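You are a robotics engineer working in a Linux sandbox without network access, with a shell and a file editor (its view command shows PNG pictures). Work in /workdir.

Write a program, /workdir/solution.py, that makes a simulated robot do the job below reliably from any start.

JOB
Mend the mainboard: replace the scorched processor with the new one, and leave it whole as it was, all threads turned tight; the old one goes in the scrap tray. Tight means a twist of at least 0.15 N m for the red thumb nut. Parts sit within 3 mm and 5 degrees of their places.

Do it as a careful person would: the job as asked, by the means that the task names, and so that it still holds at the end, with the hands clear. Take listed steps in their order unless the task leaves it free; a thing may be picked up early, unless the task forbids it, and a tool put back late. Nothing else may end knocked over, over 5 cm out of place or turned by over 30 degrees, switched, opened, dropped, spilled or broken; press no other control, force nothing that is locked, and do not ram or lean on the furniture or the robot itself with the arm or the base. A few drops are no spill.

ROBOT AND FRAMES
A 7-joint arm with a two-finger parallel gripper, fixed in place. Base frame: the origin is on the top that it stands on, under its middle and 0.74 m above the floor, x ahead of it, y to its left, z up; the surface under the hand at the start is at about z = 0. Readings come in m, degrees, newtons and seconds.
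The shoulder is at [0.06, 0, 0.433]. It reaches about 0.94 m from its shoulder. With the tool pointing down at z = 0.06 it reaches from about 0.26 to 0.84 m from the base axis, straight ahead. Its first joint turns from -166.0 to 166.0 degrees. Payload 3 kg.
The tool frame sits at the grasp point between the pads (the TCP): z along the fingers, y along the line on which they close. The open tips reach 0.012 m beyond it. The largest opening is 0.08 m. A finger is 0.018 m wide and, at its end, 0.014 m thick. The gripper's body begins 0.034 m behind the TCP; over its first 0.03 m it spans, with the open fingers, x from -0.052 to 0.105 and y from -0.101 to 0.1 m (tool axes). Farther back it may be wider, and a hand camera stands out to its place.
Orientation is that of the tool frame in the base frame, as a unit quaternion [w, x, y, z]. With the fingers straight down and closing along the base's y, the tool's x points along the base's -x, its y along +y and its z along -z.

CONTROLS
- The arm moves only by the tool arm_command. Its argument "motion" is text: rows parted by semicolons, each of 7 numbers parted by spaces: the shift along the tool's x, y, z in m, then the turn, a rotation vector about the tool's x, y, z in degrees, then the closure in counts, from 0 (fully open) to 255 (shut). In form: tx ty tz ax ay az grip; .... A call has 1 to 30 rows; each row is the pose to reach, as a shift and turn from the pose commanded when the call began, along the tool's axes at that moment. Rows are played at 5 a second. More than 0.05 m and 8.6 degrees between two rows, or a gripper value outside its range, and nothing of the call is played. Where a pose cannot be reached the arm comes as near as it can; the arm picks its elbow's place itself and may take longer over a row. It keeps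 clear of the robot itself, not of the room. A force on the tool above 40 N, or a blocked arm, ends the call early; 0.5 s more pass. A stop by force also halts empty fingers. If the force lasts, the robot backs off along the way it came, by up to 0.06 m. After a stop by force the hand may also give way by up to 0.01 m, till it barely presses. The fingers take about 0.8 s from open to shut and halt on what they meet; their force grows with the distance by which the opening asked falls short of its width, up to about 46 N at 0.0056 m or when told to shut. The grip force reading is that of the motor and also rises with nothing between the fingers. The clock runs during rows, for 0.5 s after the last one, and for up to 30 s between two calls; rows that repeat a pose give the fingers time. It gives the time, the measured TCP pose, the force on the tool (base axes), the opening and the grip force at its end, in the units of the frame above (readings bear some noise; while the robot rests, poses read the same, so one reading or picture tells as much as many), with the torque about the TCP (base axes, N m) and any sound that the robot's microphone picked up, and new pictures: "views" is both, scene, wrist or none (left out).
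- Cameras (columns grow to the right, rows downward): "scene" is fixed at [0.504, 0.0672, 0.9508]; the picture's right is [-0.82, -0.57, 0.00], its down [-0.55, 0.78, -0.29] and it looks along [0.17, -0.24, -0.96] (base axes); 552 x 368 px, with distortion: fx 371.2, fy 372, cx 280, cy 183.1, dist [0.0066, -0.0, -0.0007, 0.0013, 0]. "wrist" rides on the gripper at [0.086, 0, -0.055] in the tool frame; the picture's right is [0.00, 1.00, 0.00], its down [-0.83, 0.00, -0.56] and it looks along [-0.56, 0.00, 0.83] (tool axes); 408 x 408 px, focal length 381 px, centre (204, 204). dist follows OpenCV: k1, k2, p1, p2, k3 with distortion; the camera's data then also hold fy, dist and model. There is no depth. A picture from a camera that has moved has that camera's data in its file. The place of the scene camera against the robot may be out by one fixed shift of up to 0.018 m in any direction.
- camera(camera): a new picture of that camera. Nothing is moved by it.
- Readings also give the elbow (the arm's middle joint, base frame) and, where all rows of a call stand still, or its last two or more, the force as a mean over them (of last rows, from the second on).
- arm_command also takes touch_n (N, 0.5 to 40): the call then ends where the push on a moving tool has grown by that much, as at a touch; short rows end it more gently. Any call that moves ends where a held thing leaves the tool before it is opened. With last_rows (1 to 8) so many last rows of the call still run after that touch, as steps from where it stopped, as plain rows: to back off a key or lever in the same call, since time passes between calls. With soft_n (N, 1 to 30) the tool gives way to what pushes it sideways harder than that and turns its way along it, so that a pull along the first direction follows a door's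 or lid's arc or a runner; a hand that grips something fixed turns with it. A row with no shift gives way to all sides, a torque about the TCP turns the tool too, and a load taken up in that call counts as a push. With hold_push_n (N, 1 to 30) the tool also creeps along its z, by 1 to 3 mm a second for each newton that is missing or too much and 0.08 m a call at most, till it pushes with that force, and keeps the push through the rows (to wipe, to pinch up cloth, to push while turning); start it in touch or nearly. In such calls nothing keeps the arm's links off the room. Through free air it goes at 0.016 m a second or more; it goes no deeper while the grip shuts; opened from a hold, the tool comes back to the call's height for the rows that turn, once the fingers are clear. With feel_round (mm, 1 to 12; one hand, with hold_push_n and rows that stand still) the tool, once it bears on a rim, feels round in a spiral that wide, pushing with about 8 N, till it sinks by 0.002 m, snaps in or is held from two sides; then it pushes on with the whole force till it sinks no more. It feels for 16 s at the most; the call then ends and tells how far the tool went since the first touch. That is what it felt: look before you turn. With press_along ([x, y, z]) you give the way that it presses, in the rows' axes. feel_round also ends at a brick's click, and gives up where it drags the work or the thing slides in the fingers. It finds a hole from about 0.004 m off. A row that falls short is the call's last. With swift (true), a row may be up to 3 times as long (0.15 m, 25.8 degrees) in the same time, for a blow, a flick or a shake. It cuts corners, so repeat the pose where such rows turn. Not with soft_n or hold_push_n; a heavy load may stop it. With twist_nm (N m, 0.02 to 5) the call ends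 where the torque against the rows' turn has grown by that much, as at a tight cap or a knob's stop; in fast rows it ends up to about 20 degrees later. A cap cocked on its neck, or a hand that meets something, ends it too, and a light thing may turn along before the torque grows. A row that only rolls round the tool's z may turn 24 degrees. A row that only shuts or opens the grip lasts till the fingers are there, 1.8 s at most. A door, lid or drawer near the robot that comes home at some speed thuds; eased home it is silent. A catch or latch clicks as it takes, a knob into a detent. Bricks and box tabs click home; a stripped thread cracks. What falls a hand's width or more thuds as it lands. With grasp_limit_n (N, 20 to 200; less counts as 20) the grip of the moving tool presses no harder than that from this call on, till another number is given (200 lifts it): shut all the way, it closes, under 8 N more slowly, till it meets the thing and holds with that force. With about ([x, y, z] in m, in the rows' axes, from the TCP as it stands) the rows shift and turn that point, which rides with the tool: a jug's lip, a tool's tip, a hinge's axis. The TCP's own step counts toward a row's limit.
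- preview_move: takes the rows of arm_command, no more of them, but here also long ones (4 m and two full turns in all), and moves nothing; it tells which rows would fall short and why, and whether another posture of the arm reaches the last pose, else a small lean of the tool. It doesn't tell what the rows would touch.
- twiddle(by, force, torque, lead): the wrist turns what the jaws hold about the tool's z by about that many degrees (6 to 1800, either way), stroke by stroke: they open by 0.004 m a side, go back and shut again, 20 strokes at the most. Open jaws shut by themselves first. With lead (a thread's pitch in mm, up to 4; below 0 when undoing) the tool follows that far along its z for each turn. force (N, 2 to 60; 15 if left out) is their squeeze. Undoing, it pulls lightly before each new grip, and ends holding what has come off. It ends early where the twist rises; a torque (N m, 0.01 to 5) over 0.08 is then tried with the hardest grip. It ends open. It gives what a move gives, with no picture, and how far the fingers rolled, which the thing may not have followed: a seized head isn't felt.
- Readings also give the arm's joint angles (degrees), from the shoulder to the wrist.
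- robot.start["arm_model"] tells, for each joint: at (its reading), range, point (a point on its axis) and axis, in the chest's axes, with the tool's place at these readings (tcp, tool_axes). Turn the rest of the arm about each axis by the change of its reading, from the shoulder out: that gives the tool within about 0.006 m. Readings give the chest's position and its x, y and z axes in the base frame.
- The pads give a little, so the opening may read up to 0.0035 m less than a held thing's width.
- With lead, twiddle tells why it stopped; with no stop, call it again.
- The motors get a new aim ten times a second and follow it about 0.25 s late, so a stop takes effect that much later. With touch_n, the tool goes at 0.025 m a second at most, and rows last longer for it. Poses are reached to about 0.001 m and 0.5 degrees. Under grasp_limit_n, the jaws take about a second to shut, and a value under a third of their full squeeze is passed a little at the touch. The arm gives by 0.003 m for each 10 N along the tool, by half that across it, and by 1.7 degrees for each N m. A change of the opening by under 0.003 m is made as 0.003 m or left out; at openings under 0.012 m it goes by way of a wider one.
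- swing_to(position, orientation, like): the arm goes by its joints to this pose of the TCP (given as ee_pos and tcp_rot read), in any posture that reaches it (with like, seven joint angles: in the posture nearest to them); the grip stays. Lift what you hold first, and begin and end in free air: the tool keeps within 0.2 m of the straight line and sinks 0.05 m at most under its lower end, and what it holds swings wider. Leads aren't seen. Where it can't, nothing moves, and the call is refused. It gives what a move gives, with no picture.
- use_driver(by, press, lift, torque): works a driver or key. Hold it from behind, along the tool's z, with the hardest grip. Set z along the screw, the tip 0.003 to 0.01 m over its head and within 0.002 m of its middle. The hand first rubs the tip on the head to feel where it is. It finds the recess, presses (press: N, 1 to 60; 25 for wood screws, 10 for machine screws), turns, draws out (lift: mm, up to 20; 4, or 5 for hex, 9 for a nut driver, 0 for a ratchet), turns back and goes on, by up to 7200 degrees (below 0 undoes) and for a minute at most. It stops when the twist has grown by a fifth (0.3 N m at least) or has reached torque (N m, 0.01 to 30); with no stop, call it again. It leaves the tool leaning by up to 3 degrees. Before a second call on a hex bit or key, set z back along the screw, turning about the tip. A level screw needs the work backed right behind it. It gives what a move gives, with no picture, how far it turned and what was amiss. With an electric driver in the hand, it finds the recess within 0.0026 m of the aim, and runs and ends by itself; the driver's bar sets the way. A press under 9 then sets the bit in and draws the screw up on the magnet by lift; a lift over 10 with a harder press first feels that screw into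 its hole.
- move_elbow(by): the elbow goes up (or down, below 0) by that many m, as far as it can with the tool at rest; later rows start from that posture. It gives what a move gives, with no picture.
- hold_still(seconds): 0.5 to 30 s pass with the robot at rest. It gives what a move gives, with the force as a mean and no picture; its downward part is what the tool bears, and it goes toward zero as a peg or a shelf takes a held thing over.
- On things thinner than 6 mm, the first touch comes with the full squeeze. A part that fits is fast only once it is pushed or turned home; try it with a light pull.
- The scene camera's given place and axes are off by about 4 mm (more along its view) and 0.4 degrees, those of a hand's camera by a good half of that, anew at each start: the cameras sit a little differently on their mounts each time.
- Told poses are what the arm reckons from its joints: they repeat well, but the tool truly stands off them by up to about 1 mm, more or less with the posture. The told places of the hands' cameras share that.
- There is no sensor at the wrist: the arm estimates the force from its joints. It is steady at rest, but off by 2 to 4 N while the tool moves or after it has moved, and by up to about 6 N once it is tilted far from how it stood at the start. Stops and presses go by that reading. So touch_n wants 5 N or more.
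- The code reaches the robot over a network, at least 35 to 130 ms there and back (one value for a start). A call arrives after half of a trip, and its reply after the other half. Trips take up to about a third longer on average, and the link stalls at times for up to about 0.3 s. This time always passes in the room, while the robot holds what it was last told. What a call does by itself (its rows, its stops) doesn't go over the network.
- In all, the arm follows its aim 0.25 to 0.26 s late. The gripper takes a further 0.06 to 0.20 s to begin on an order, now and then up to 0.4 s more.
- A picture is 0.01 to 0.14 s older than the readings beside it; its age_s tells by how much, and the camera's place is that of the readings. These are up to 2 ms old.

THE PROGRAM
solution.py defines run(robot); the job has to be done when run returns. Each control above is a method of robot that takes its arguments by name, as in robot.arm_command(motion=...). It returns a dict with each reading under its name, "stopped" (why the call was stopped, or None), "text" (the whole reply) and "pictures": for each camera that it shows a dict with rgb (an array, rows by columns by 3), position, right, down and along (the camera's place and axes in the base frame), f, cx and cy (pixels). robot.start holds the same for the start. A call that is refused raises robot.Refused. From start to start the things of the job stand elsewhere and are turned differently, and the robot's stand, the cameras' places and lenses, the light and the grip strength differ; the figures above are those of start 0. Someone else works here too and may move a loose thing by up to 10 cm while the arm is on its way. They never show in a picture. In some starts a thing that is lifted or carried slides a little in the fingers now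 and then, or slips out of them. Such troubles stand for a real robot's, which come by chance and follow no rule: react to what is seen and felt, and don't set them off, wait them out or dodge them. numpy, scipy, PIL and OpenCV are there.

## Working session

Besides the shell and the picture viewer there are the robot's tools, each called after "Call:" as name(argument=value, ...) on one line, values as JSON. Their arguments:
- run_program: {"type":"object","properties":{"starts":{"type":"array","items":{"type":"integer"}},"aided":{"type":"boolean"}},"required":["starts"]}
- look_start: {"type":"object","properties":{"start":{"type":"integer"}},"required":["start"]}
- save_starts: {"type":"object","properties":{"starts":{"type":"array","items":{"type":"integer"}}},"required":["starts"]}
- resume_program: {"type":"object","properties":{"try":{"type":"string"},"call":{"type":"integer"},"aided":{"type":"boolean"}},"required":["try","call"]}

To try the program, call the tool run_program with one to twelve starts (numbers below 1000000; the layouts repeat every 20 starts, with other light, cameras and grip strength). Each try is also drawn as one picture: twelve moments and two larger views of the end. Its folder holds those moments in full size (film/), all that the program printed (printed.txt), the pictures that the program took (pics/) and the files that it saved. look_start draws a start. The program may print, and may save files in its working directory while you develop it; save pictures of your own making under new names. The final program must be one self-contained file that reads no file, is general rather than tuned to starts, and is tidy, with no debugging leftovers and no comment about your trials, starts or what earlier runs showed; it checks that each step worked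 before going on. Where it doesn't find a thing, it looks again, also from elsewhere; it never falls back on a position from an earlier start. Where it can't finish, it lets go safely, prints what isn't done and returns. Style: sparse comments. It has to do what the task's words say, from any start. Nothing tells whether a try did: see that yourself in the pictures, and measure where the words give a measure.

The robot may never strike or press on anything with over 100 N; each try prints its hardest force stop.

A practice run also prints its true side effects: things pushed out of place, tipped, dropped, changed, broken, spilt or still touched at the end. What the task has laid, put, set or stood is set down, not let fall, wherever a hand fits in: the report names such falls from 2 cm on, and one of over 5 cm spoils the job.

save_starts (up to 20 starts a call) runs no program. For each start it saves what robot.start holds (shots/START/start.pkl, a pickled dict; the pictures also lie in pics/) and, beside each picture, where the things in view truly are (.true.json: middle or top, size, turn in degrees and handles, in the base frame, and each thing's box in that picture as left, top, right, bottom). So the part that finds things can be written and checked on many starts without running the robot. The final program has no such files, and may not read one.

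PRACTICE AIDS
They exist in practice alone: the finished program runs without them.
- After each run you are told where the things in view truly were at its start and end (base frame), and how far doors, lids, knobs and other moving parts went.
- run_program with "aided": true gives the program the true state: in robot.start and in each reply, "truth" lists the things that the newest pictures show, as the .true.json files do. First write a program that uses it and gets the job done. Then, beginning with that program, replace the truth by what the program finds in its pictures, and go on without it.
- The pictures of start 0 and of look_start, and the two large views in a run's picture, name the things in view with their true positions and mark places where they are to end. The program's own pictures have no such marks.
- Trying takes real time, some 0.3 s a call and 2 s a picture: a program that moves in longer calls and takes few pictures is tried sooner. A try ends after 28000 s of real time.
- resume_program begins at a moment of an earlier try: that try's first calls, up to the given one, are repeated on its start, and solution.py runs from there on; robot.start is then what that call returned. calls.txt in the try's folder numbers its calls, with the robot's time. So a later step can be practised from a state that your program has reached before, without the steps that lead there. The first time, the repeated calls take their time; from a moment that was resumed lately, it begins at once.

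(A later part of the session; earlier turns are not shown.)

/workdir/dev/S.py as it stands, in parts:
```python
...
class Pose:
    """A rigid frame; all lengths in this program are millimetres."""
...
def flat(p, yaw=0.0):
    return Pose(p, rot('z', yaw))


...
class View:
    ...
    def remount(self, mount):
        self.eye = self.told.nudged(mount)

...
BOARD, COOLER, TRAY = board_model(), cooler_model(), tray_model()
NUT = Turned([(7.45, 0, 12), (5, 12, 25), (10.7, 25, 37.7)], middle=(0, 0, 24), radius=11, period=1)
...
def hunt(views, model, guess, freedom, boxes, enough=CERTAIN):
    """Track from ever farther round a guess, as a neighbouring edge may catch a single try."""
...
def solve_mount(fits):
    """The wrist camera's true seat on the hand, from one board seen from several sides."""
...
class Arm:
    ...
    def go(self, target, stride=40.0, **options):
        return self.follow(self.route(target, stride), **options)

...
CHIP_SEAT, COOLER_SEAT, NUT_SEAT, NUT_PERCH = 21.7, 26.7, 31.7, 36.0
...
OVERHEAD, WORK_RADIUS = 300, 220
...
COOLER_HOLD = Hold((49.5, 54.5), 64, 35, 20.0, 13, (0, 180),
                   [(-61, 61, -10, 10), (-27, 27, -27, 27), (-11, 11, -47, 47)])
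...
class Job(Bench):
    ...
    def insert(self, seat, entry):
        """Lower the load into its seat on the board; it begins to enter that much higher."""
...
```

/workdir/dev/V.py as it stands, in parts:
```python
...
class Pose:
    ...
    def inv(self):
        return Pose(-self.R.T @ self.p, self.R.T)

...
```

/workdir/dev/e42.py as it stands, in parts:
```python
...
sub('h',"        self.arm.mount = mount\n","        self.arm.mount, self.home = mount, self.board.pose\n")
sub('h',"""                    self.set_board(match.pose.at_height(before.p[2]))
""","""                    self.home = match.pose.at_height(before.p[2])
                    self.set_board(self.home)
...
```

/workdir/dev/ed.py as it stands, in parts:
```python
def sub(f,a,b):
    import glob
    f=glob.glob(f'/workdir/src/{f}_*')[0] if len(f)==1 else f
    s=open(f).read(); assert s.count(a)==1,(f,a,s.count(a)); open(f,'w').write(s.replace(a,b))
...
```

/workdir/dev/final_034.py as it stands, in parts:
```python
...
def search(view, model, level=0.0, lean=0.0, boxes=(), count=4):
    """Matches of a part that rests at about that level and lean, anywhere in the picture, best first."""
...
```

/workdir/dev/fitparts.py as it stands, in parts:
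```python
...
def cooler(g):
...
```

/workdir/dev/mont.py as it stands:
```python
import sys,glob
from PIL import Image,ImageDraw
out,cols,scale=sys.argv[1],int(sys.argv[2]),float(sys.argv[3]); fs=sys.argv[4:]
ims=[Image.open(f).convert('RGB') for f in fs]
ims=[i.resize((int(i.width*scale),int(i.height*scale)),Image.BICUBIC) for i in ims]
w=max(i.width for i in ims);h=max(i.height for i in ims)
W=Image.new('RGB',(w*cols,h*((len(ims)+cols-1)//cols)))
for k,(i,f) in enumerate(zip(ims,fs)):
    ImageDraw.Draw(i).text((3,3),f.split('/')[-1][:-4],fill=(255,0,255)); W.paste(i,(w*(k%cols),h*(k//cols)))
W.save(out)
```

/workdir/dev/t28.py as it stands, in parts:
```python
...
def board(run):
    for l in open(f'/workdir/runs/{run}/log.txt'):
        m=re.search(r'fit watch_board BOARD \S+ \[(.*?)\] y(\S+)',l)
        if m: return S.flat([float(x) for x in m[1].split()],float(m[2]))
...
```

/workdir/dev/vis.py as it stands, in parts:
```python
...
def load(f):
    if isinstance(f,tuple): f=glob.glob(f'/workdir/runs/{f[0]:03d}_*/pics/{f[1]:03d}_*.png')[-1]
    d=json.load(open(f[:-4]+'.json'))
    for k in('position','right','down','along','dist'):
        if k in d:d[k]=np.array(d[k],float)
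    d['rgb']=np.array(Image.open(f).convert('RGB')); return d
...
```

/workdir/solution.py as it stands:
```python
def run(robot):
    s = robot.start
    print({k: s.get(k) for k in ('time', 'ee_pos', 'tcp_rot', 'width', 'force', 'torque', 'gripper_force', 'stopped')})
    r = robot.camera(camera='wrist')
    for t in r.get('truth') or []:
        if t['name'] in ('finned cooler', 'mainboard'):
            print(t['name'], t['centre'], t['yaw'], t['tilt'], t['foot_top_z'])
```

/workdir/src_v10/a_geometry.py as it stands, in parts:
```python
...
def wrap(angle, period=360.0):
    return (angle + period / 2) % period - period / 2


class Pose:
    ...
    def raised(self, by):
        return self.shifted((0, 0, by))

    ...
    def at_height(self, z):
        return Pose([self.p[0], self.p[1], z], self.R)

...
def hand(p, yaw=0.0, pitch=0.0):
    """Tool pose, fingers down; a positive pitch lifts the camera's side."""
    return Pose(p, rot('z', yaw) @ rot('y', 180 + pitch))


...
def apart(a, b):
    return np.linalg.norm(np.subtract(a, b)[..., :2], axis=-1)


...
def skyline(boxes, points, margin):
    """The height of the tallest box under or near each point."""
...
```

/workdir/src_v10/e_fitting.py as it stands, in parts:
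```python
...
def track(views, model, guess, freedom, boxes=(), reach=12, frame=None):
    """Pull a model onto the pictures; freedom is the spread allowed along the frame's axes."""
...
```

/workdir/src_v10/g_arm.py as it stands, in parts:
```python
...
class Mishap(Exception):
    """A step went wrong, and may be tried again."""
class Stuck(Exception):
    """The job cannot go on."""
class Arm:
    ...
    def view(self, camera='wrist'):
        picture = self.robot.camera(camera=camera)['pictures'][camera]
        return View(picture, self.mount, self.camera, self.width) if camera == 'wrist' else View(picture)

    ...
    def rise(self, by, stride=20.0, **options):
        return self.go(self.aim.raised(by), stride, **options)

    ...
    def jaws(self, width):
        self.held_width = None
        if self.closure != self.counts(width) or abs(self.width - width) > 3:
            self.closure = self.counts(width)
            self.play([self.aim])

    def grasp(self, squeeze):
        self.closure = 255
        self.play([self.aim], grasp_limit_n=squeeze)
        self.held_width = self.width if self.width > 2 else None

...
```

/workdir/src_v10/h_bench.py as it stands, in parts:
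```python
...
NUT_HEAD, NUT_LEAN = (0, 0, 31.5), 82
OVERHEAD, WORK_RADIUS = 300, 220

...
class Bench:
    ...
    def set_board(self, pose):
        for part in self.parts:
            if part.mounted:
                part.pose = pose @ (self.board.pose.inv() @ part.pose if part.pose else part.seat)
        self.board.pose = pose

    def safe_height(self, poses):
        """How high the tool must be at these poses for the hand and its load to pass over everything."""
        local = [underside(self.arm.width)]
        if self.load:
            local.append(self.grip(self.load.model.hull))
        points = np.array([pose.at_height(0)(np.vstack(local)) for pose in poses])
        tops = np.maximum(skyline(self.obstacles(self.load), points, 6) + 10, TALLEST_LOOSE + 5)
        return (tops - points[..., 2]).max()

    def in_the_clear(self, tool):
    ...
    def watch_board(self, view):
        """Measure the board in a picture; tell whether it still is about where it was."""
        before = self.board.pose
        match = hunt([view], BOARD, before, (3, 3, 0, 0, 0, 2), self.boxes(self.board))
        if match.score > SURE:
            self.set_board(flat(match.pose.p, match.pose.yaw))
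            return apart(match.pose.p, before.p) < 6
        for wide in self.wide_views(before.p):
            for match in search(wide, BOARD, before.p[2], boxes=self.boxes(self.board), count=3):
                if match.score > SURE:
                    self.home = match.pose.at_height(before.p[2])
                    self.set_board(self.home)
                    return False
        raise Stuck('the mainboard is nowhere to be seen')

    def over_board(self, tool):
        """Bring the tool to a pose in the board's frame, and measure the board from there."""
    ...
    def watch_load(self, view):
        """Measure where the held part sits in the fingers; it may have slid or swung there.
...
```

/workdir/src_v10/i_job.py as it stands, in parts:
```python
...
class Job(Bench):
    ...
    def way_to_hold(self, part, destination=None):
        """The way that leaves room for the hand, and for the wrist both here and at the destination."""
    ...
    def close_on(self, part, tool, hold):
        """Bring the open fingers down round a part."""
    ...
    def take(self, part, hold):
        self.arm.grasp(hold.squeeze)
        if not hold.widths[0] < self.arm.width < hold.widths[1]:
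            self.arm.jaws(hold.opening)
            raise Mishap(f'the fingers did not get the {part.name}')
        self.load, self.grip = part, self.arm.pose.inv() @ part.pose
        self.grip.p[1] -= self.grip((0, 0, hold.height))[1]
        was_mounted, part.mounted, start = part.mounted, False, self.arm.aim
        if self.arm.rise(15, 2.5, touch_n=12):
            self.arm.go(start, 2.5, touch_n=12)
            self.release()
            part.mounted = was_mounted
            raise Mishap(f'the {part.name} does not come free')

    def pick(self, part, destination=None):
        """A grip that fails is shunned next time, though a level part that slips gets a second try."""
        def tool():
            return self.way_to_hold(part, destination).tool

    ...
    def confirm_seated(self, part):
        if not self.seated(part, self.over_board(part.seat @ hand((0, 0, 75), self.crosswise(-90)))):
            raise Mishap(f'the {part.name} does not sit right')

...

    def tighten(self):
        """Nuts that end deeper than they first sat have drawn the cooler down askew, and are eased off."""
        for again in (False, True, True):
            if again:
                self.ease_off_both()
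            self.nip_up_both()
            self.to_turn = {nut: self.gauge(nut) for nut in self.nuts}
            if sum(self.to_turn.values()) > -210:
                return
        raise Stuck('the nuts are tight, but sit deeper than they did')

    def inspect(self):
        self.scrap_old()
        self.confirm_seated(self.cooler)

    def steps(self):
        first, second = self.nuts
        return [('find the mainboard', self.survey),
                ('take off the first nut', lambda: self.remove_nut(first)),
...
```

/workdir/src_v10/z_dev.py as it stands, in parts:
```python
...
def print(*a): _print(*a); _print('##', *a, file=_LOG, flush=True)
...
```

Call:
resume_program(try="038_start336", call=97, aided=true)

```text
start 336: the program ran to its end; ended at 521 s after 1 calls; force stops 0; side effects: pc board was pushed out of place; pc sink is still touched; picture: runs/040_start336/film.png
truly, at the start (base frame, m): processor middle [0.675, -0.185, 0.018], turned 180.0 degrees; finned cooler middle [0.58, -0.353, 0.04], turned -180.0 degrees; red thumb nut middle [0.63, -0.353, 0.051], turned -180.0 degrees; red thumb nut middle [0.53, -0.353, 0.051], turned -180.0 degrees; scrap tray top [0.543, -0.187, 0.004], turned -123.0 degrees; scrap tray middle [0.543, -0.187, 0.011], turned -123.0 degrees; cartridge fuse middle [0.32, -0.219, 0.011], turned -180.0 degrees; chip stand middle [0.675, -0.185, 0.008], turned 180.0 degrees; fuse rest middle [0.32, -0.24, 0.005], turned 180.0 degrees; cartridge fuse middle [0.32, -0.263, 0.011], turned -180.0 degrees; ring choke middle [0.25, -0.215, 0.007], turned -180.0 degrees; mainboard middle [0.58, -0.345, 0.02], turned -180.0 degrees; ring choke middle [0.25, -0.275, 0.007], turned -180.0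 degrees; triac module middle [0.185, -0.215, 0.017], turned 180.0 degrees; white triac carton middle [0.785, -0.22, 0.009], turned -90.0 degrees
truly, at the end (base frame, m): finned cooler middle [0.716, -0.314, 0.05], turned -135.0 degrees; red thumb nut middle [0.641, -0.46, 0.019], turned 97.0 degrees; red thumb nut middle [0.566, -0.476, 0.019], turned -66.0 degrees; scorched processor middle [0.689, -0.326, 0.024], turned -161.0 degrees; mainboard middle [0.686, -0.318, 0.02], turned -161.0 degrees; orange fuse carton middle [0.799, -0.344, 0.009], turned -77.0 degrees; white triac carton middle [0.785, -0.22, 0.009], turned -90.0 degrees; chip stand middle [0.675, -0.185, 0.008], turned 180.0 degrees; blue mailer right inner wall middle [0.879, -0.259, 0.002], turned to 0.0 degrees (shut 90.0, open 0.0); blue mailer right wall top middle [0.912, -0.259, 0.002], turned to 0.0 degrees (shut 90.0, open 0.0); scrap tray middle [0.543, -0.187, 0.011], turned -123.0 degrees; blue mailer right outer wall middle [0.946, -0.259, 0.002], turned to -0.0 degrees (shut 90.0, open 0.0); blue mailer right back ear middle [0.955, -0.345, 0.002], turned to 0.0 degrees (shut 90.0, open 0.0); blue mailer right lid wing middle [0.966, -0.432, 0.002], turned to 0.0 degrees (shut 90.0, open 0.0); blue mailer right front ear middle [0.955, -0.173, 0.002], turned to -0.0 degrees (shut 90.0, open 0.0); leaflet middle [0.61, -0.639, 0.133], turned 180.0 degrees
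truly, parts that move: blue mailer right inner wall turns from 90 (shut) to 0 (open) degrees: 0 at the start, 0 to 0 on the way, 0 at the end; blue mailer right wall top turns from 90 (shut) to 0 (open) degrees: 0 at the start, 0 to 0 on the way, 0 at the end; blue mailer right back ear turns from 90 (shut) to 0 (open) degrees: 0 at the start, 0 to 0 on the way, 0 at the end; blue mailer right outer wall turns from 90 (shut) to 0 (open) degrees: -0 at the start, -0 to -0 on the way, -0 at the end; blue mailer right lid wing turns from 90 (shut) to 0 (open) degrees: 0 at the start, 0 to 0 on the way, 0 at the end; blue mailer right front ear turns from 90 (shut) to 0 (open) degrees: -0 at the start, -0 to -0 on the way, -0 at the end
{'time': 521.1, 'ee_pos': [0.7171, -0.3124, 0.066], 'tcp_rot': [-0.003, -0.383, 0.924, -0.002], 'width': 0.0517, 'force': [-7.4, -2.8, 4.6], 'torque': [-0.05, 0.09, -0.17], 'gripper_force': 31.2, 'stopped': None}
finned cooler [0.716, -0.314, 0.05] -135.0 3 [0.033, 0.067]
mainboard [0.686, -0.318, 0.02] -161.0 0 [0.0, 0.041]
```

```bash
cd /workdir && cp dev/final_034.py solution.py; python - <<'E'
import glob,re,numpy as np,collections
nom={'COOLER':20.0,'NUT':33.0,'CHIP':9.6}
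out=collections.defaultdict(list); n=collections.Counter()
for f in sorted(glob.glob('runs/*/log.txt')):
    if int(f[5:8])<12: continue
    for l in open(f):
        m=re.search(r'fit watch_load (\w+) ([\d.]+)/.* d \[([^\]]*)\] grip \[([^\]]*)\]',l)
        if m:
            d=np.array(m[3].split(),float); n[m[1]]+=1
            if np.linalg.norm(d[:3])>3 and float(m[2])>0.6: out[m[1]].append((f[5:8]+f[14:-8],d[[0,2,4]].round().astype(int).tolist()))
for k in out: print(k,n[k],len(out[k]),out[k])
E
cat dev/moved.py | head -30; grep -n "^def skyline" -A14 solution.py; grep -n "^def underside" -A14 solution.py; grep -n "^def straight" -A14 solution.py; grep -n -i "def .*cooler\|^COOLER" -A10 solution.py | head -40
```

```text
NUT 585 51 [('01421', [3, 1, -2]), ('01422', [3, -2, -2]), ('01426', [3, -3, -3]), ('01426', [0, -4, 0]), ('01521', [0, -3, 0]), ('01526', [0, -3, 0]), ('01533', [0, -3, 0]), ('01538', [2, -3, 3]), ('01549', [0, -4, 0]), ('01669', [0, -3, 0]), ('01669', [0, -3, 0]), ('01762', [3, -3, 1]), ('01762', [1, -4, 0]), ('01764', [2, -4, 0]), ('01766', [0, -4, 0]), ('01769', [2, -4, -1]), ('01769', [2, -5, -1]), ('01770', [1, -3, 0]), ('01771', [0, -4, 0]), ('01777', [2, -4, 2]), ('01777', [4, -3, 3]), ('01779', [0, -4, 0]), ('01861', [2, -6, 0]), ('01861', [3, -1, 0]), ('01864', [2, -4, -1]), ('01869', [0, -4, 0]), ('01874', [0, -4, 0]), ('01879', [0, -4, 0]), ('01879', [2, -5, 0]), ('01883', [0, -3, 0]), ('01888', [0, -4, 0]), ('019100', [0, -3, 0]), ('019100', [1, -3, 0]), ('019101', [0, -3, 0]), ('019101', [0, -3, 0]), ('019102', [0, -4, 0]), ('019103', [1, -4, -1]), ('019103', [0, -3, 0]), ('019104', [0, -4, 0]), ('019106', [4, -6, -1]), ('019106', [4, -1, -1]), ('019106', [4, -1, -1]), ('019106', [3, -4, -1]), ('019106', [2, -5, 0]), ('019108', [0, -4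, 0]), ('019109', [2, -5, 0]), ('019111', [2, -4, -1]), ('021118', [0, 3, 1]), ('022123', [2, -5, 0]), ('023201', [0, -3, 0]), ('023214', [0, 5, 0])]
CHIP 251 1 [('024215', [-4, 3, 2])]
import json,glob,sys,numpy as np
for d in sorted(glob.glob(f'/workdir/runs/{sys.argv[1]}_*')):
    L=json.load(open(d+'/views.json')); seen=[]
    for n,l in L.items():
        for t in l.get('truth') or []:
            if 'centre' not in t or t['name'] in('processor','finned cooler','red thumb nut','scorched processor','mainboard'): continue
            c=np.array(t['centre'])*1e3
            m=[s for s in seen if s[0]==t['name'] and np.linalg.norm(s[1]-c)<(35 if t['name'] not in('scrap tray','chip stand') else 150) and abs(s[1][2]-c[2])<3]
            if not m: seen.append([t['name'],c,n]); continue
            s=m[0]
            if np.linalg.norm(s[1]-c)>1.8: print(d[-12:],t['name'],s[1],'->',c,'calls',s[2],n,l['where'][:60]); s[1]=c
            s[2]=n
117:def skyline(boxes, points, margin):
118-    """The height of the tallest box under or near each point."""
119-    tops = np.zeros(points.shape[:-1])
120-    for pose, low, high in boxes:
121-        back = flat(pose.p * [1, 1, 0], pose.yaw).inv()
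122-        corners, xy = back(pose(lattice(low, high, 1e3))), back(points)[..., :2]
123-        over = (xy > corners[:, :2].min(0) - margin) & (xy < corners[:, :2].max(0) + margin)
124-        tops = np.maximum(tops, over.all(-1) * corners[:, 2].max())
125-    return tops
126-
127-
128-def hidden(eye, points, boxes):
129-    """Which points lie behind one of the boxes, seen from the eye."""
130-    out = np.zeros(len(points), bool)
131-    for pose, low, high in boxes:
598:def underside(opening):
599-    """Points under the fingers and the body of the hand, in the tool's frame."""
600-    fingers = [(x, side * (opening / 2 + y), z) for x in (-9, -3, 3, 9) for side in (-1, 1)
601-               for y, z in ((0, 12), (7, 12), (14, 12), (20, 0), (26, -15))]
602-    return np.vstack([fingers, lattice((-52, -101, -34), (105, 101, -34), 14)])
603-
604-
605-def covered(pose, rectangles, points):
606-    x, y, _ = np.moveaxis(pose.inv()(points), -1, 0)
607-    return np.any([(x > x0) & (x < x1) & (y > y0) & (y < y1) for x0, x1, y0, y1 in rectangles], 0)
608-
609-
610-def opened(mask, radius):
611-    return cv2.morphologyEx(np.uint8(mask), cv2.MORPH_OPEN, disc(radius))
612-
102:def straight(start, target, stride, turn=None):
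103-    """Poses at even steps from just after start up to target."""
104-    turn = wrap(target.yaw - start.yaw) if turn is None else turn
105-    lean = Rotation.from_matrix((rot('z', turn) @ start.R).T @ target.R).as_rotvec(degrees=True)
106-    way = target.p - start.p
107-    count = int(max(np.linalg.norm(way) / stride, (abs(turn) + np.linalg.norm(lean)) / 8)) + 1
108-    return [Pose(start.p + k * way, rot('z', k * turn) @ start.R).nudged(np.r_[0, 0, 0, k * lean])
109-            for k in np.linspace(0, 1, count + 1)[1:]]
110-
111-
112-def lattice(low, high, spacing):
113-    axes = [np.linspace(a, b, int(np.ceil((b - a) / spacing)) + 1) for a, b in zip(low, high)]
114-    return np.stack(np.meshgrid(*axes), -1).reshape(-1, 3)
115-
116-
342:def cooler_model():
343-    top, strap, side = 27.24, 4.72, 26.0
344-    edges = []
345-    for s in (-1, 1):
346-        edges += [line((x, -side, top), (x, side, top), (s, 0, 0), LIGHT, 3)
347-                  for x in FIN_PITCH * np.arange(-6, 7) - s * 0.82]
348-        edges += [facing(line((s * 60, -9, z), (s * 60, 9, z), (-s, 0, 0), ANY, 14), face)
349-                  for z, face in ((4.6, -1), (strap, 1))]
350-        edges += [facing(circle((s * 50, 0, z), 3.35, ANY, 20), face)
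351-                  for z, face in ((5.5, -1), (4.07, 1))]
352-        for t in (-1, 1):
--
847:COOLER_HOLD = Hold((49.5, 54.5), 64, 35, 20.0, 13, (0, 180),
848-                   [(-61, 61, -10, 10), (-27, 27, -27, 27), (-11, 11, -47, 47)])
849-Way = namedtuple('Way', 'tool hold drawback')
850-
851-
852-class Part:
853-    def __init__(self, name, model, hold=None, seat=None):
854-        self.name, self.model, self.hold, self.seat = name, model, hold, seat
855-        self.pose = None
856-        self.mounted = self.lost = self.astray = False
857-
--
1436:    def remove_cooler(self):
1437-        if self.cooler.mounted:
1438-            self.plan_parking(self.cooler)
1439-        self.get_hold_of(self.cooler)
1440-        self.park()
1441-
1442-    def over_tray(self, pose):
1443-        return handy_yaw(pose.p, wrap(pose.yaw + 90, 180))
1444-
1445-    def in_tray(self):
1446-        self.locate(self.tray, self.over_tray)
```

```bash
cd /workdir && sed -n 342,372p solution.py; grep -n "^def track" -B75 -A50 solution.py | cut -d- -f2- ; cat dev/build.sh; cat dev/ed.py
```

```text
def cooler_model():
    top, strap, side = 27.24, 4.72, 26.0
    edges = []
    for s in (-1, 1):
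        edges += [line((x, -side, top), (x, side, top), (s, 0, 0), LIGHT, 3)
                  for x in FIN_PITCH * np.arange(-6, 7) - s * 0.82]
        edges += [facing(line((s * 60, -9, z), (s * 60, 9, z), (-s, 0, 0), ANY, 14), face)
                  for z, face in ((4.6, -1), (strap, 1))]
        edges += [facing(circle((s * 50, 0, z), 3.35, ANY, 20), face)
                  for z, face in ((5.5, -1), (4.07, 1))]
        for t in (-1, 1):
            edges += [line((s * 27, t * 9.08, strap), (s * 60, t * 9.08, strap), (0, -t, 0), ANY, 18),
                      line((s * side, t * side, strap), (s * side, t * side, top), (0, -t, 0), ANY, 12),
                      line((s * side, t * 10, strap), (s * side, t * side, strap), (0, 0, 1), ANY, 8)]
    return Model(edges, [((-25.5, -25.5, 4), (25.5, 25.5, 27)), ((-59, -8.5, 3), (59, 8.5, 3.9))],
                 LIGHT, middle=(0, 0, top), radius=28, period=180)


def tray_model():
    sides = [((s, -0.75, 1), (s, 0.75, 1)) for s in (-1, 1)]
    sides += [((-0.8, s, 1), (0.8, s, 1)) for s in (-1, 1)]
    edges = [facing(line(np.multiply(a, size), np.multiply(b, size), -np.add(a, b) * [1, 1, 0],
                         GOLD, 20), face)
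             for size, face in (((43.84, 36.2, 0), -1), ((44.8, 37.4, 22), 1)) for a, b in sides]
    return Model(edges, [((-43, -35.5, 1), (43, 35.5, 21.5))], GOLD, middle=(0, 0, 11), radius=42, period=180)


BOARD, COOLER, TRAY = board_model(), cooler_model(), tray_model()
NUT = Turned([(7.45, 0, 12), (5, 12, 25), (10.7, 25, 37.7)], middle=(0, 0, 24), radius=11, period=1)
CHIP = Model([block(-18.75, 18.75, -18.75, 18.75, 0.46, 1.74, GREEN, 1.5),
              rectangle(-15.08, 15.08, -15.08, 15.08, 4.92, ANY, 1.2)],
    edges = model.edges(pose.inv()(view.eye.p))
    return edges[view.sees(pose(edges[:, :3]), boxes)]


def edge_normals(view, pose, edges):
    points = edges[:, :3]
    uv = view.project(pose(points))
    normal = unit(view.project(pose(points + 0.1 * edges[:, 3:6])) - uv)[:, ::-1] * [1, -1]
    inward = view.project(pose(points + 0.1 * edges[:, 6:9])) - uv
    return normal * np.sign((normal * inward).sum(1))[:, None]


def contrast(slope, edges):
    channel = edges[:, 9].astype(int)
    return np.where(channel == ANY, np.sqrt(np.einsum('...c,...c', slope, slope)) / 1.7,
                    np.einsum('...c,...c', slope, CHANNELS[channel]))


class Fit:
    """A model's edges paired with those of one picture."""

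    def __init__(self, view, model, pose, reach, boxes):
        self.view, self.pose = view, pose
        edges = visible_edges(view, model, pose, boxes)
        self.expected = len(edges)
        self.points, self.normal, self.found = np.zeros((0, 3)), np.zeros((0, 2)), np.zeros((0, 2))
        if len(edges):
            self.pair(edges, reach)

    def pair(self, edges, reach):
        view, points = self.view, edges[:, :3]
        uv, normal = view.project(self.pose(points)), edge_normals(view, self.pose, edges)
        tangent = normal[:, ::-1] * [1, -1]
        offsets = np.arange(-reach - 1, reach + 1.01, 0.5)
        across = uv + offsets[:, None, None] * normal
        colour = sum(view.sample(across + k * tangent) for k in (-1.2, 0, 1.2)) / 3
        rise = contrast(colour[2:] - colour[:-2], edges).T
        before, here, after = rise[:, :-2], rise[:, 1:-1], rise[:, 2:]
        offsets = offsets[2:-2]
        peak = (here >= before) & (here > after) & (here > 2.5)
        merit = peak * np.sqrt(np.abs(here)) * np.exp(-0.7 * (offsets / reach) ** 2)
        chosen = merit.argmax(1)
        keep = np.flatnonzero(merit.max(1) > 0)
        at = keep, chosen[keep]
        bend = before[at] - 2 * here[at] + after[at]
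        shift = offsets[at[1]] + 0.25 * (before[at] - after[at]) / bend
        self.points, self.normal = points[keep], normal[keep]
        self.found = uv[keep] + shift[:, None] * normal[keep]
        if len(keep) and edges[0, 9] == RED:
            outer, inner = view.sample(self.found + np.multiply.outer((-3, 3), self.normal)).mean(2) + 1
            self.found -= GLARE * ((outer - inner) / (outer + inner))[:, None] * self.normal

    def misses(self, pose=None):
        pose = self.pose if pose is None else pose
        return ((self.view.project(pose(self.points)) - self.found) * self.normal).sum(1)

    @property
    def score(self):
        return (np.abs(self.misses()) < 1.2).sum() / (self.expected + 5)


Match = namedtuple('Match', 'pose score fits')
POSSIBLE, LIKELY, SURE, CERTAIN = 0.4, 0.5, 0.62, 0.78
LOOSE = (3, 3, 3, 4, 4, 3)


def descend(residuals, x, rounds=3):
    """Gauss-Newton; residuals(x) gives the values and their weights."""
    for _ in range(rounds):
        values, weights = residuals(x)
        slopes = np.stack([(residuals(x + 0.01 * e)[0] - values) / 0.01 for e in np.eye(len(x))], 1)
        x = x - np.linalg.lstsq(slopes * weights[:, None], values * weights, rcond=None)[0]
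    return x


458:def track(views, model, guess, freedom, boxes=(), reach=12, frame=None):
    """Pull a model onto the pictures; freedom is the spread allowed along the frame's axes."""
    freedom = np.maximum(np.array(freedom, float), 1e-3)
    frame = frame or guess
    inner, step = frame.inv() @ guess, np.zeros(6)
    for reach in np.geomspace(reach, 2, 5):
        fits = [Fit(view, model, frame.nudged(step) @ inner, reach, boxes) for view in views]

        def residuals(x):
            pose = frame.nudged(x) @ inner
            miss = np.concatenate([fit.misses(pose) for fit in fits])
            weight = 1 / (1 + (miss / (0.4 * reach)) ** 2)
            return np.r_[miss, x], np.r_[weight / (0.4 * reach), 1 / freedom]

        step = descend(residuals, step)
    pose = frame.nudged(step) @ inner
    pose.R = Rotation.from_matrix(pose.R).as_matrix()
    fits = [Fit(view, model, pose, 2, boxes) for view in views]
    return Match(pose, np.mean([fit.score for fit in fits]), fits)


def ranked(matches):
    return sorted(matches, key=lambda match: -match.score)


def best(matches):
    return max(matches, key=lambda match: match.score)


def hunt(views, model, guess, freedom, boxes, enough=CERTAIN):
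    """Track from ever farther round a guess, as a neighbouring edge may catch a single try."""
    matches = []
    for shift in sorted(grid(0, 8, 4).reshape(-1, 3), key=np.linalg.norm):
        matches.append(track(views, model, guess.shifted(shift), freedom, boxes, 8))
        if matches[-1].score > enough:
            break
    return best(matches)


def patches(view, model, z, count):
    """Middles of the likeliest patches of a part's colour, taken to lie at height z."""
    axis = view.eye.R[:, 2]
    distance = (z - view.eye.p[2]) / axis[2]
    cell = max(model.radius / 12, distance / 250)
    points = grid(view.eye.p + distance * axis, distance, cell)
    paint = view.sample(view.project(points), view.paint(model.colour)) * view.sees(points)
    spread = 0.7 * model.radius / cell
    paint = cv2.morphologyEx(paint, cv2.MORPH_CLOSE, disc(round(1.3 * spread)))
    merit = cv2.GaussianBlur(paint, (0, 0), spread) - cv2.GaussianBlur(paint, (0, 0), 2 * spread)
    peak = (merit == cv2.dilate(merit, np.ones((9, 9)))) & (merit > 0.01)
    return points[peak][np.argsort(-merit[peak])[:count]]
cd /workdir; cat src/[a-e]_*.py > dev/V.py; cat src/[a-y]_*.py > dev/S.py
if [ "$1" = dev ]; then cat dev/S.py src/z_dev.py $2 $3 > solution.py; fi
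if [ "$1" = final ]; then cp dev/S.py solution.py; fi
python -c "import ast;ast.parse(open('/workdir/solution.py').read())"
def sub(f,a,b):
    import glob
    f=glob.glob(f'/workdir/src/{f}_*')[0] if len(f)==1 else f
    s=open(f).read(); assert s.count(a)==1,(f,a,s.count(a)); open(f,'w').write(s.replace(a,b))
def between(f,a,b,new):
    import glob
    f=glob.glob(f'/workdir/src/{f}_*')[0] if len(f)==1 else f
    s=open(f).read(); assert s.count(a)==1,(f,a,s.count(a)); i=s.index(a); j=s.index(b,i+1) if b else len(s); open(f,'w').write(s[:i]+new+s[j:])
```

```bash
cd /workdir && cat > dev/off.py <<'E'
import sys,glob,json,numpy as np
sys.path.insert(0,'/workdir/dev')
from PIL import Image
import S
from S import *
np.set_printoptions(suppress=True,precision=2,linewidth=200)
_c=next(iter(json.load(open('/workdir/runs/031_start240/views.json')).values()))['cam']
CAM=Pose(np.array(_c[0]),np.array(_c[1]))
def pic(d,n):
    f=f'/workdir/runs/{d}/pics/{n:03d}_wrist'
    j=json.load(open(f+'.json')); j['rgb']=np.array(Image.open(f+'.png').convert('RGB')); return j
def nums(d): return [int(f.split('/')[-1][:3]) for f in sorted(glob.glob(f'/workdir/runs/{d}/pics/*_wrist.png'))]
def mount_of(d):
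    views=[View(pic(d,n),np.zeros(6),CAM,80) for n in nums(d)[1:6]]
    pose=search(views[0],BOARD,count=2)[0].pose
    for _ in range(2):
        boxes=COOLER.boxes(pose@Pose((0,0,COOLER_SEAT)),1)+[b for x in(-50,50) for b in NUT.boxes(pose@Pose((x,0,NUT_SEAT)),1)]
        fits=[hunt([v],BOARD,pose,(5,5,5,1,1,2),boxes).fits[0] for v in views]
        mount,pose=solve_mount(fits); pose=flat(pose.p,pose.yaw)
        for v in views: v.remount(mount)
    return mount,pose
E
python - <<'E'
import json,glob,sys
for f in sorted(glob.glob('runs/031_*/views.json'))[:4]: print([round(v,1) for v in next(iter(json.load(open(f)).values()))['cam'][0]])
sys.path.insert(0,'dev')
from off import *
for d in ('034_start324','038_start338','034_start326'):
    print(d,[(n,round(pic(d,n)['position'][2]*1000)) for n in nums(d) if 175<n<320])
E
```

```text
[85.2, 0.3, -54.1]
[86.2, -0.5, -53.8]
[85.1, -0.7, -53.9]
[85.4, 0.7, -53.8]
034_start324 [(179, 115), (185, 114), (193, 150), (196, 129), (198, 243), (200, 381), (204, 129), (212, 117), (219, 129), (226, 137), (234, 156), (237, 142), (246, 152), (253, 176), (262, 176), (271, 175), (273, 141), (280, 153), (286, 175), (295, 176), (304, 176), (311, 176), (313, 177)]
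038_start338 [(178, 114), (185, 114), (191, 114), (198, 150), (202, 129), (210, 136), (219, 129), (226, 124), (234, 123), (241, 98), (249, 129), (257, 136), (264, 155), (267, 141), (274, 151), (281, 176), (290, 176), (299, 175), (307, 175), (311, 142), (319, 152)]
034_start326 [(180, 114), (186, 119), (193, 118), (200, 119), (206, 118), (213, 119), (220, 111), (228, 119), (238, 118), (245, 150), (248, 129), (255, 137), (263, 156), (266, 142), (275, 152), (281, 175), (291, 176), (300, 176), (302, 142), (309, 151), (315, 175)]
```

```bash
cd /workdir && python dev/mont.py dev/mslide.png 7 0.68 runs/034_start324/pics/{122,196,204,212,219,226,234}_wrist.png runs/038_start338/pics/{202,210,219,226,234,241,257}_wrist.png runs/034_start326/pics/{180,186,193,213,220,238,245}_wrist.png
```

```text
(no output)
```

View /workdir/dev/mslide.png

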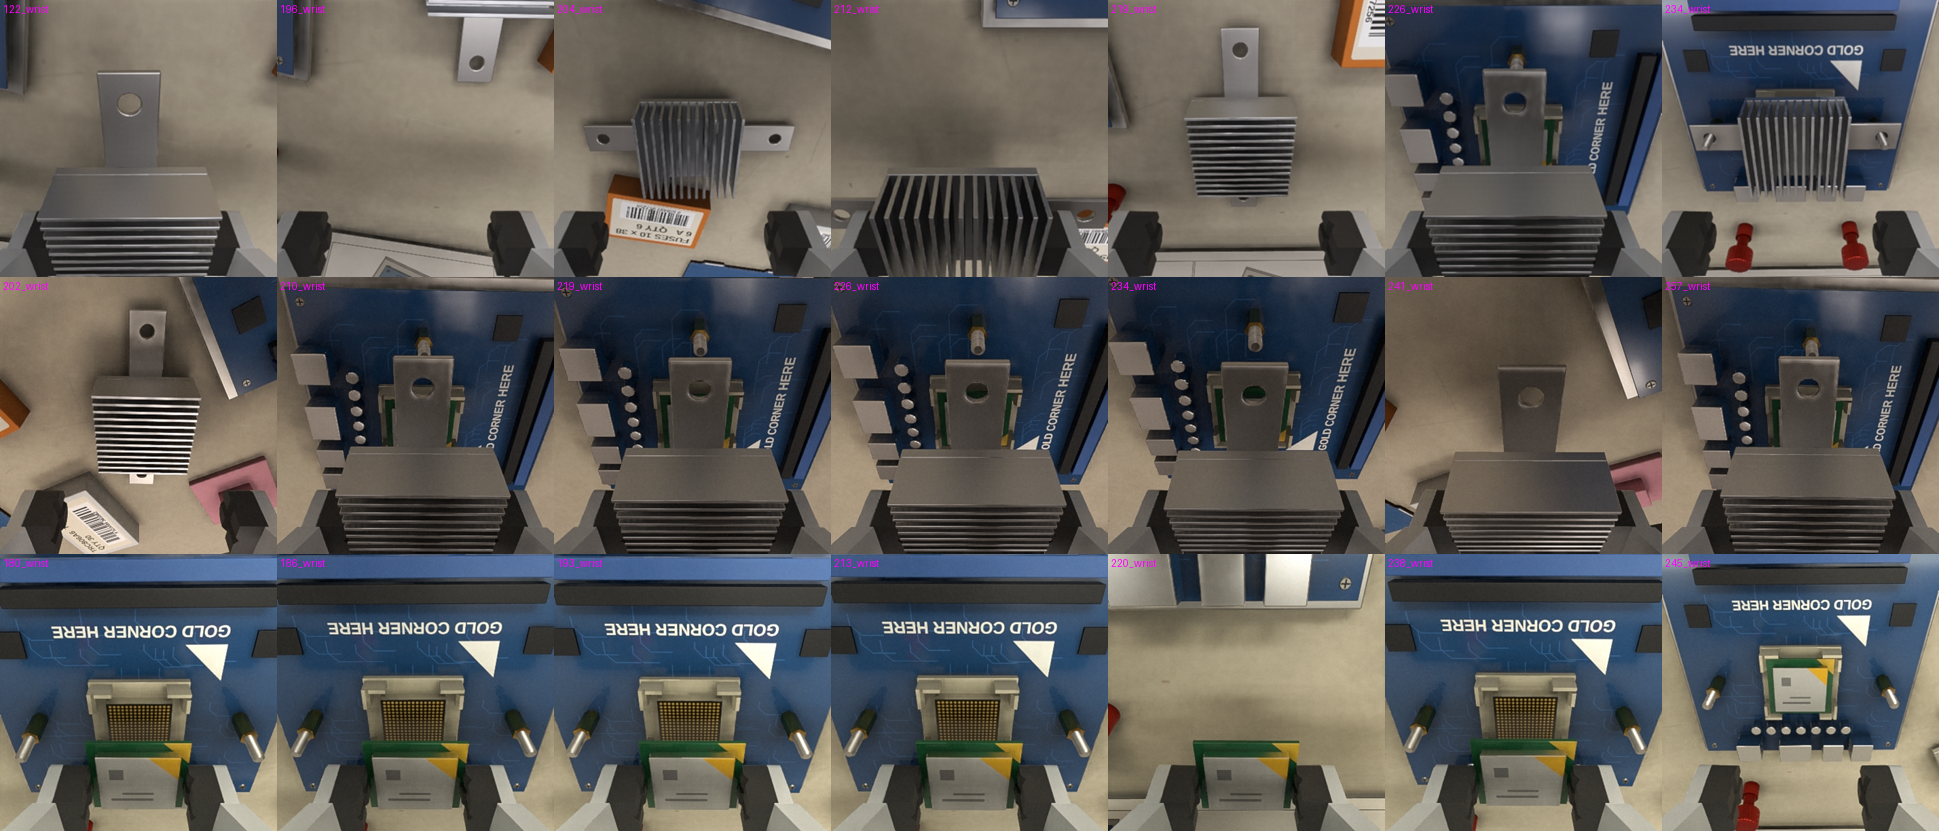

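```bash
cd /workdir && cat > dev/wl.py <<'E'
from off import *
def cands(view,model,grip):
    def fit(slide, freedom, doubt):
        guess = (view.tool @ grip).raised(-slide)
        match = track([view], model, guess, freedom, reach=6, frame=view.tool)
        drift = apart(match.pose.p, guess.p)
        return match.score - doubt - np.clip(0.1 * (drift - 1.3), 0, 0.1),match.score,slide,doubt,view.tool.inv()@match.pose
    depth = 0.05 if model is NUT else 0.4
    m=[fit(0, (1.5, 1.5, depth, 0.1, 0.1, 1), 0)]
    m += [fit(slide, (depth, 1.5, 2, 0.1, 0.1, 1), 0.04) for slide in range(2, 17, 2)]
    m += [fit(slide, (3, 1.5, 2, 0.3, 3, 1), 0.1) for slide in range(-4, 17, 2)]
    return m
def show(x): return f'{x[0]:.2f}({x[1]:.2f}) s{x[2]} d{x[3]} {x[4].p} tl{180-x[4].tilt:.1f}'
if __name__=='__main__':
  for d,ns,model,h,turn,w in (('038_start336',(117,124),COOLER,19.4,0,51.7),('038_start338',(210,219,226,234,241,257),COOLER,20,0,51.7),('034_start326',(180,186,193,213,220,238),CHIP,9.6,-90,36)):
    mount,b=mount_of(d)
    for n in ns:
        v=View(pic(d,n),mount,CAM,w); m=cands(v,model,hand((0,0,h),turn).inv())
        r=sorted(m,key=lambda x:-x[0])
        print(d[-3:],n,f'tool tl{180-v.tool.tilt:.1f} first',show(m[0]),'| best',show(r[0]),'|',show(r[1]))
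E
cd dev && python wl.py
```

```text
336 117 tool tl0.4 first 0.32(0.32) s0 d0 [ 0.15  0.21 19.52] tl0.0 | best 0.69(0.79) s10 d0.1 [ 1.12 -0.13 28.7 ] tl2.7 | 0.61(0.65) s8 d0.04 [ 0.42 -0.13 27.26] tl0.0
336 124 tool tl2.4 first 0.23(0.23) s0 d0 [ 0.18 -0.26 19.53] tl0.0 | best 0.69(0.79) s10 d0.1 [ 1.53  0.06 28.47] tl2.7 | 0.57(0.61) s12 d0.04 [-0.49 -0.44 31.95] tl0.1
338 210 tool tl0.3 first 0.77(0.77) s0 d0 [-0.4  -0.41 19.59] tl0.0 | best 0.77(0.77) s0 d0 [-0.4  -0.41 19.59] tl0.0 | 0.68(0.78) s0 d0.1 [-0.37 -0.39 19.59] tl0.1
338 219 tool tl3.1 first 0.71(0.71) s0 d0 [-0.81 -0.23 19.31] tl0.0 | best 0.77(0.87) s-2 d0.1 [ 0.53 -0.26 19.38] tl2.7 | 0.71(0.71) s0 d0 [-0.81 -0.23 19.31] tl0.0
338 226 tool tl5.6 first 0.40(0.40) s0 d0 [-0.24 -0.55 20.05] tl0.0 | best 0.74(0.85) s-2 d0.1 [ 1.28 -0.4  19.33] tl5.2 | 0.63(0.73) s-4 d0.1 [ 0.07 -0.26 17.26] tl1.3
338 234 tool tl7.4 first 0.29(0.29) s0 d0 [ 0.19 -0.62 19.98] tl0.0 | best 0.61(0.71) s-2 d0.1 [ 1.06 -0.29 19.2 ] tl5.7 | 0.55(0.66) s0 d0.1 [ 1.57 -0.35 21.19] tl6.8
338 241 tool tl9.8 first 0.29(0.29) s0 d0 [-0.24 -0.51 20.2 ] tl0.0 | best 0.66(0.76) s-4 d0.1 [ 0.75 -0.35 17.27] tl5.0 | 0.29(0.29) s0 d0 [-0.24 -0.51 20.2 ] tl0.0
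338 257 tool tl0.3 first 0.76(0.76) s0 d0 [-0.55 -0.41 19.36] tl0.0 | best 0.76(0.76) s0 d0 [-0.55 -0.41 19.36] tl0.0 | 0.66(0.76) s-2 d0.1 [-0.52 -0.39 19.34] tl0.1
326 180 tool tl0.2 first 0.67(0.75) s0 d0 [ 2.09  0.3  10.13] tl0.0 | best 0.82(0.92) s0 d0.1 [-0.23 -0.2  11.86] tl1.4 | 0.82(0.92) s2 d0.1 [-0.25 -0.2  11.87] tl1.4
326 186 tool tl1.5 first 0.67(0.76) s0 d0 [ 2.19  0.3  10.04] tl0.0 | best 0.83(0.93) s0 d0.1 [-0.12 -0.2  11.76] tl1.4 | 0.83(0.93) s2 d0.1 [-0.14 -0.2  11.78] tl1.4
326 193 tool tl1.5 first 0.66(0.76) s0 d0 [2.55 0.37 9.67] tl0.1 | best 0.83(0.93) s0 d0.1 [-0.23 -0.2  11.72] tl1.9 | 0.83(0.93) s2 d0.1 [-0.25 -0.2  11.73] tl1.9
326 213 tool tl1.7 first 0.66(0.76) s0 d0 [3.01 0.46 9.27] tl0.1 | best 0.83(0.93) s0 d0.1 [-0.18 -0.19 11.63] tl2.3 | 0.83(0.93) s2 d0.1 [-0.18 -0.19 11.63] tl2.3
326 220 tool tl1.8 first 0.60(0.70) s0 d0 [3.01 0.48 9.13] tl0.1 | best 0.81(0.91) s0 d0.1 [-0.41 -0.19 11.62] tl2.9 | 0.81(0.91) s2 d0.1 [-0.42 -0.19 11.63] tl2.9
326 238 tool tl0.2 first 0.29(0.32) s0 d0 [1.45 0.55 9.82] tl0.0 | best 0.88(0.92) s2 d0.04 [ 0.4  -0.19 12.71] tl0.0 | 0.88(0.92) s4 d0.04 [ 0.41 -0.19 12.71] tl0.0
```

```bash
cd /workdir && python - <<'E'
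import glob,re,numpy as np
n=0
for f in sorted(glob.glob('runs/*/log.txt')):
    ps=[]
    for i,l in enumerate(open(f)):
        m=re.search(r'fit watch_board BOARD ([\d.]+)/\d+ \[([^\]]*)\]',l)
        if m and float(m[1])>0.65: ps.append((i,np.array(m[2].split(),float)))
    if len(ps)<10: continue
    n+=1
    j=[(b[0],np.round(b[1]-a[1])[:2].tolist()) for a,b in zip(ps,ps[1:]) if np.linalg.norm(b[1]-a[1])>7]
    if j: print(f,j)
print(n,'runs')
E
grep -l "def draw_home" src_v*/i_* runs/*/solution.py | tail -1 | xargs grep -h -A16 "def draw_home"; cd dev; python -c "
from off import *
for p,lo,hi in BOARD.boxes(Pose()): print(lo,hi)
print(len(COOLER.hull),len(NUT.hull))"; grep -n "hull" S.py | head -5
```

```text
104 runs
    def draw_home(self, nut):
        """Turning the nuts makes the light board creep; draw it back by the nut between the fingers."""
        creep = self.board.pose(nut.seat.p) - self.home(nut.seat.p)
        if apart(creep, 0) > 1:
            self.arm.grasp(NUT_HOLD.squeeze)
            self.arm.go(self.arm.aim.shifted(-creep), 1, touch_n=15)
            self.arm.jaws(NUT_HOLD.opening - 7)
            self.set_board(self.board.pose.shifted(-creep))

    def nip_up(self, nut):
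        """Turn a nut on; tell whether the wrist felt the full twist in two strokes."""
        if self.engage(nut) > self.tight_heights[nut] + 2 * LEAD:
            self.fit_nut(nut)
            return False
        self.draw_home(nut)
        firm = 0
        for _ in range(6):
[-44.  -60.8  13. ] [-28.  -45.   25.5]
[-15.  -60.8  13. ] [  7.  -45.   25.5]
[ 15.  -60.8  13. ] [ 29.  -45.   25.5]
[ 35.  -60.8  13. ] [ 49.  -45.   25.5]
[-54.  -4.  13.] [-46.   4.  41.]
[46. -4. 13.] [54.  4. 41.]
[-69. -61.   0.] [69. 77. 13.]
[-50.  57.  13.] [50. 72. 20.]
[-22. -22.  13.] [22. 22. 21.]
[-33. -38.  13.] [ 33. -32.  21.]
[-23. -23.  13.] [-11. -11.  27.]
[-23.  11.  13.] [-11.  23.  27.]
[ 11. -23.  13.] [ 23. -11.  27.]
[11. 11. 13.] [23. 23. 27.]
135 44
276:        self.hull = np.vstack([lattice(low, high, 14) for low, high in solids])
277:        self.top = self.hull[:, 2].max()
926:            local.append(self.grip(self.load.model.hull))
1096:        return last.score > (CERTAIN if self.ground.danger(pose(part.model.hull)) > 30 else LIKELY)
1327:        hull = held(self.load.model.hull)
```

```bash
cd /workdir && cat dev/x_drop.py | head -40; grep -h -B1 "## Mishap: the part slipped" runs/0[12]*/log.txt runs/03*/log.txt | grep -v "^##\|^--" | python -c "
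import sys,re,collections
o=collections.defaultdict(list)
for l in sys.stdin:
    m=re.match(r'\d+ t\d+ (\S+).*?\[\s*(-?[\d.]+)\s+(-?[\d.]+)\s+(-?[\d.]+)\s*\]',l)
    if m: o[m[1].split('>')[0]+'>'+m[1].split('>')[-1]].append(round(float(m[4])))
for k,v in sorted(o.items()): print(k,sorted(v))
"
```

```text
_play = Arm.play
_D = dict(rng=None, left={})
_DROPS = {'first nut': 1, 'second nut': 1, 'cooler': 3, 'scorched processor': 2, 'new processor': 2}
_LAST = 7
def _setup(spy):
    _D['rng'] = np.random.default_rng(int(np.asarray(spy.start['pictures']['wrist']['rgb']).sum()))
    _D['left'] = dict(_DROPS)
def _play2(self, path, **options):
    job = _J[0]; rng = _D['rng']
    if job.load and self.held_width and len(path) > 3 and 'touch_n' not in options and _D['left'].get(job.load.name) and rng.random() < 0.8 and 'travel' in _where() and 'stand_up' not in _where():
        _D['left'][job.load.name] -= 1
        k = rng.integers(1, len(path))
        path = (path + [path[-1]] * 3)[:k + 3]
        shut = [255] * k + [self.counts(self.width + 12)] * 3
        rows = [self.aim.step_to(pose) * [MM, MM, MM, 1, 1, 1] for pose in path]
        self.reading = self.robot.arm_command(motion='; '.join(' '.join(f'{v:.5f}' for v in row) + f' {c}' for row, c in zip(rows, shut)))
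        self.update_aim(path[-1]); self.held_width = None
        raise Mishap('FORCED DROP ' + job.load.name)
    return _play(self, path, **options)
Arm.play = _play2
_steps = Job.steps
Job.steps = lambda self: _steps(self)[:_LAST]
fit>rise [37, 39]
fit>travel [55, 55, 62, 63, 67, 68]
fit_nut>travel [76, 76, 77]
remove_cooler>feel [50]
remove_cooler>travel [64, 64, 68, 68]
remove_nut>feel [58]
remove_nut>rise [53]
remove_nut>travel [69, 75, 76, 77, 78, 78, 79, 82]
scrap_old>travel [55, 55, 56]
```

```bash
cd /workdir && ls src && cat > dev/e50.py <<'E'
from ed import *
import glob
def where(t):
    fs=[f for f in glob.glob('/workdir/src/[a-y]_*') if t in open(f).read()]; assert len(fs)==1,(t,fs); return fs[0]
def S(a,b): sub(where(a),a,b)
S('''        return (tops - points[..., 2]).max()
''','''        return max((tops - points[..., 2]).max(), self.free_height(poses) if self.load else 0)

    def free_height(self, poses):
        """How high the tool must be for a load that slides down to the fingertips to clear the board."""
        points = np.array([(pose.at_height(0) @ self.grip)(self.load.model.hull) for pose in poses])
        slide = points[..., 2].max() + FINGERTIPS
        return (skyline(BOARD.boxes(self.board.pose), points, 6) + slide - points[..., 2]).max()
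''')
S('OVERHEAD, WORK_RADIUS = 300, 220','OVERHEAD, WORK_RADIUS, FINGERTIPS = 300, 220, 12')
S('''                    self.home = match.pose.at_height(before.p[2])
                    self.set_board(self.home)
''','''                    self.set_board(match.pose.at_height(before.p[2]))
''')
S('''        if self.arm.rise(15, 2.5, touch_n=12):
''','''        if self.arm.rise(max(self.free_height([start]) - start.p[2], 15), 2.5, touch_n=12):
''')
S('''            raise Mishap(f'the {part.name} does not come free')
''','''            raise Mishap(f'the {part.name} does not come free')
        if was_mounted:
            self.watch_load(self.arm.view())
''')
S('''    def tighten(self):
''','''    def board_shifted(self):
        return apart(self.board.pose.p, self.home.p) > 20 or abs(wrap(self.board.pose.yaw - self.home.yaw)) > 15

    def draw_board_home(self):
        """Slide the board back to where it stood, by its cooler."""
        tool = self.cooler.seat @ self.way_to_hold(self.cooler, self.home).tool
        self.arm.jaws(COOLER_HOLD.opening)
        self.over_board(tool.raised(55))
        self.close_on(self.cooler, self.board.pose @ tool, COOLER_HOLD)
        self.arm.grasp(COOLER_HOLD.squeeze)
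        self.arm.go((self.home @ tool).at_height(self.arm.aim.p[2]), 4, touch_n=15)
        self.arm.jaws(COOLER_HOLD.opening)
        drawn = self.arm.aim @ tool.inv()
        self.set_board(flat(drawn.p, drawn.yaw).at_height(self.home.p[2]))
        self.over_board(tool.raised(55))

    def tighten(self):
''')
S('''        for again in (False, True, True):
''','''        for _ in range(2):
            if self.board_shifted():
                self.draw_board_home()
        for again in (False, True, True):
''')
S('''        self.confirm_seated(self.cooler)

    def steps''','''        self.confirm_seated(self.cooler)
        if self.board_shifted():
            raise Stuck('the mainboard no longer stands where it did')

    def steps''')
E
cd dev && python e50.py && cd .. && cat > dev/x_home.py <<'E'

def _fake(self):
    self.home = flat(self.board.pose.p + (-45, -30, 0), self.board.pose.yaw - 18)
    print('home', self.home.p, self.home.yaw, self.board_shifted())
    self.draw_board_home()
    print('board', self.board.pose.p, self.board.pose.yaw, self.board_shifted())
Job.steps = lambda self: [('survey', self.survey), ('draw', lambda: _fake(self))]
E
sh dev/build.sh dev dev/x_home.py
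```

```text
a_geometry.py
b_pictures.py
c_edges.py
d_models.py
e_fitting.py
f_ground.py
g_arm.py
h_bench.py
i_job.py
z_dev.py
```

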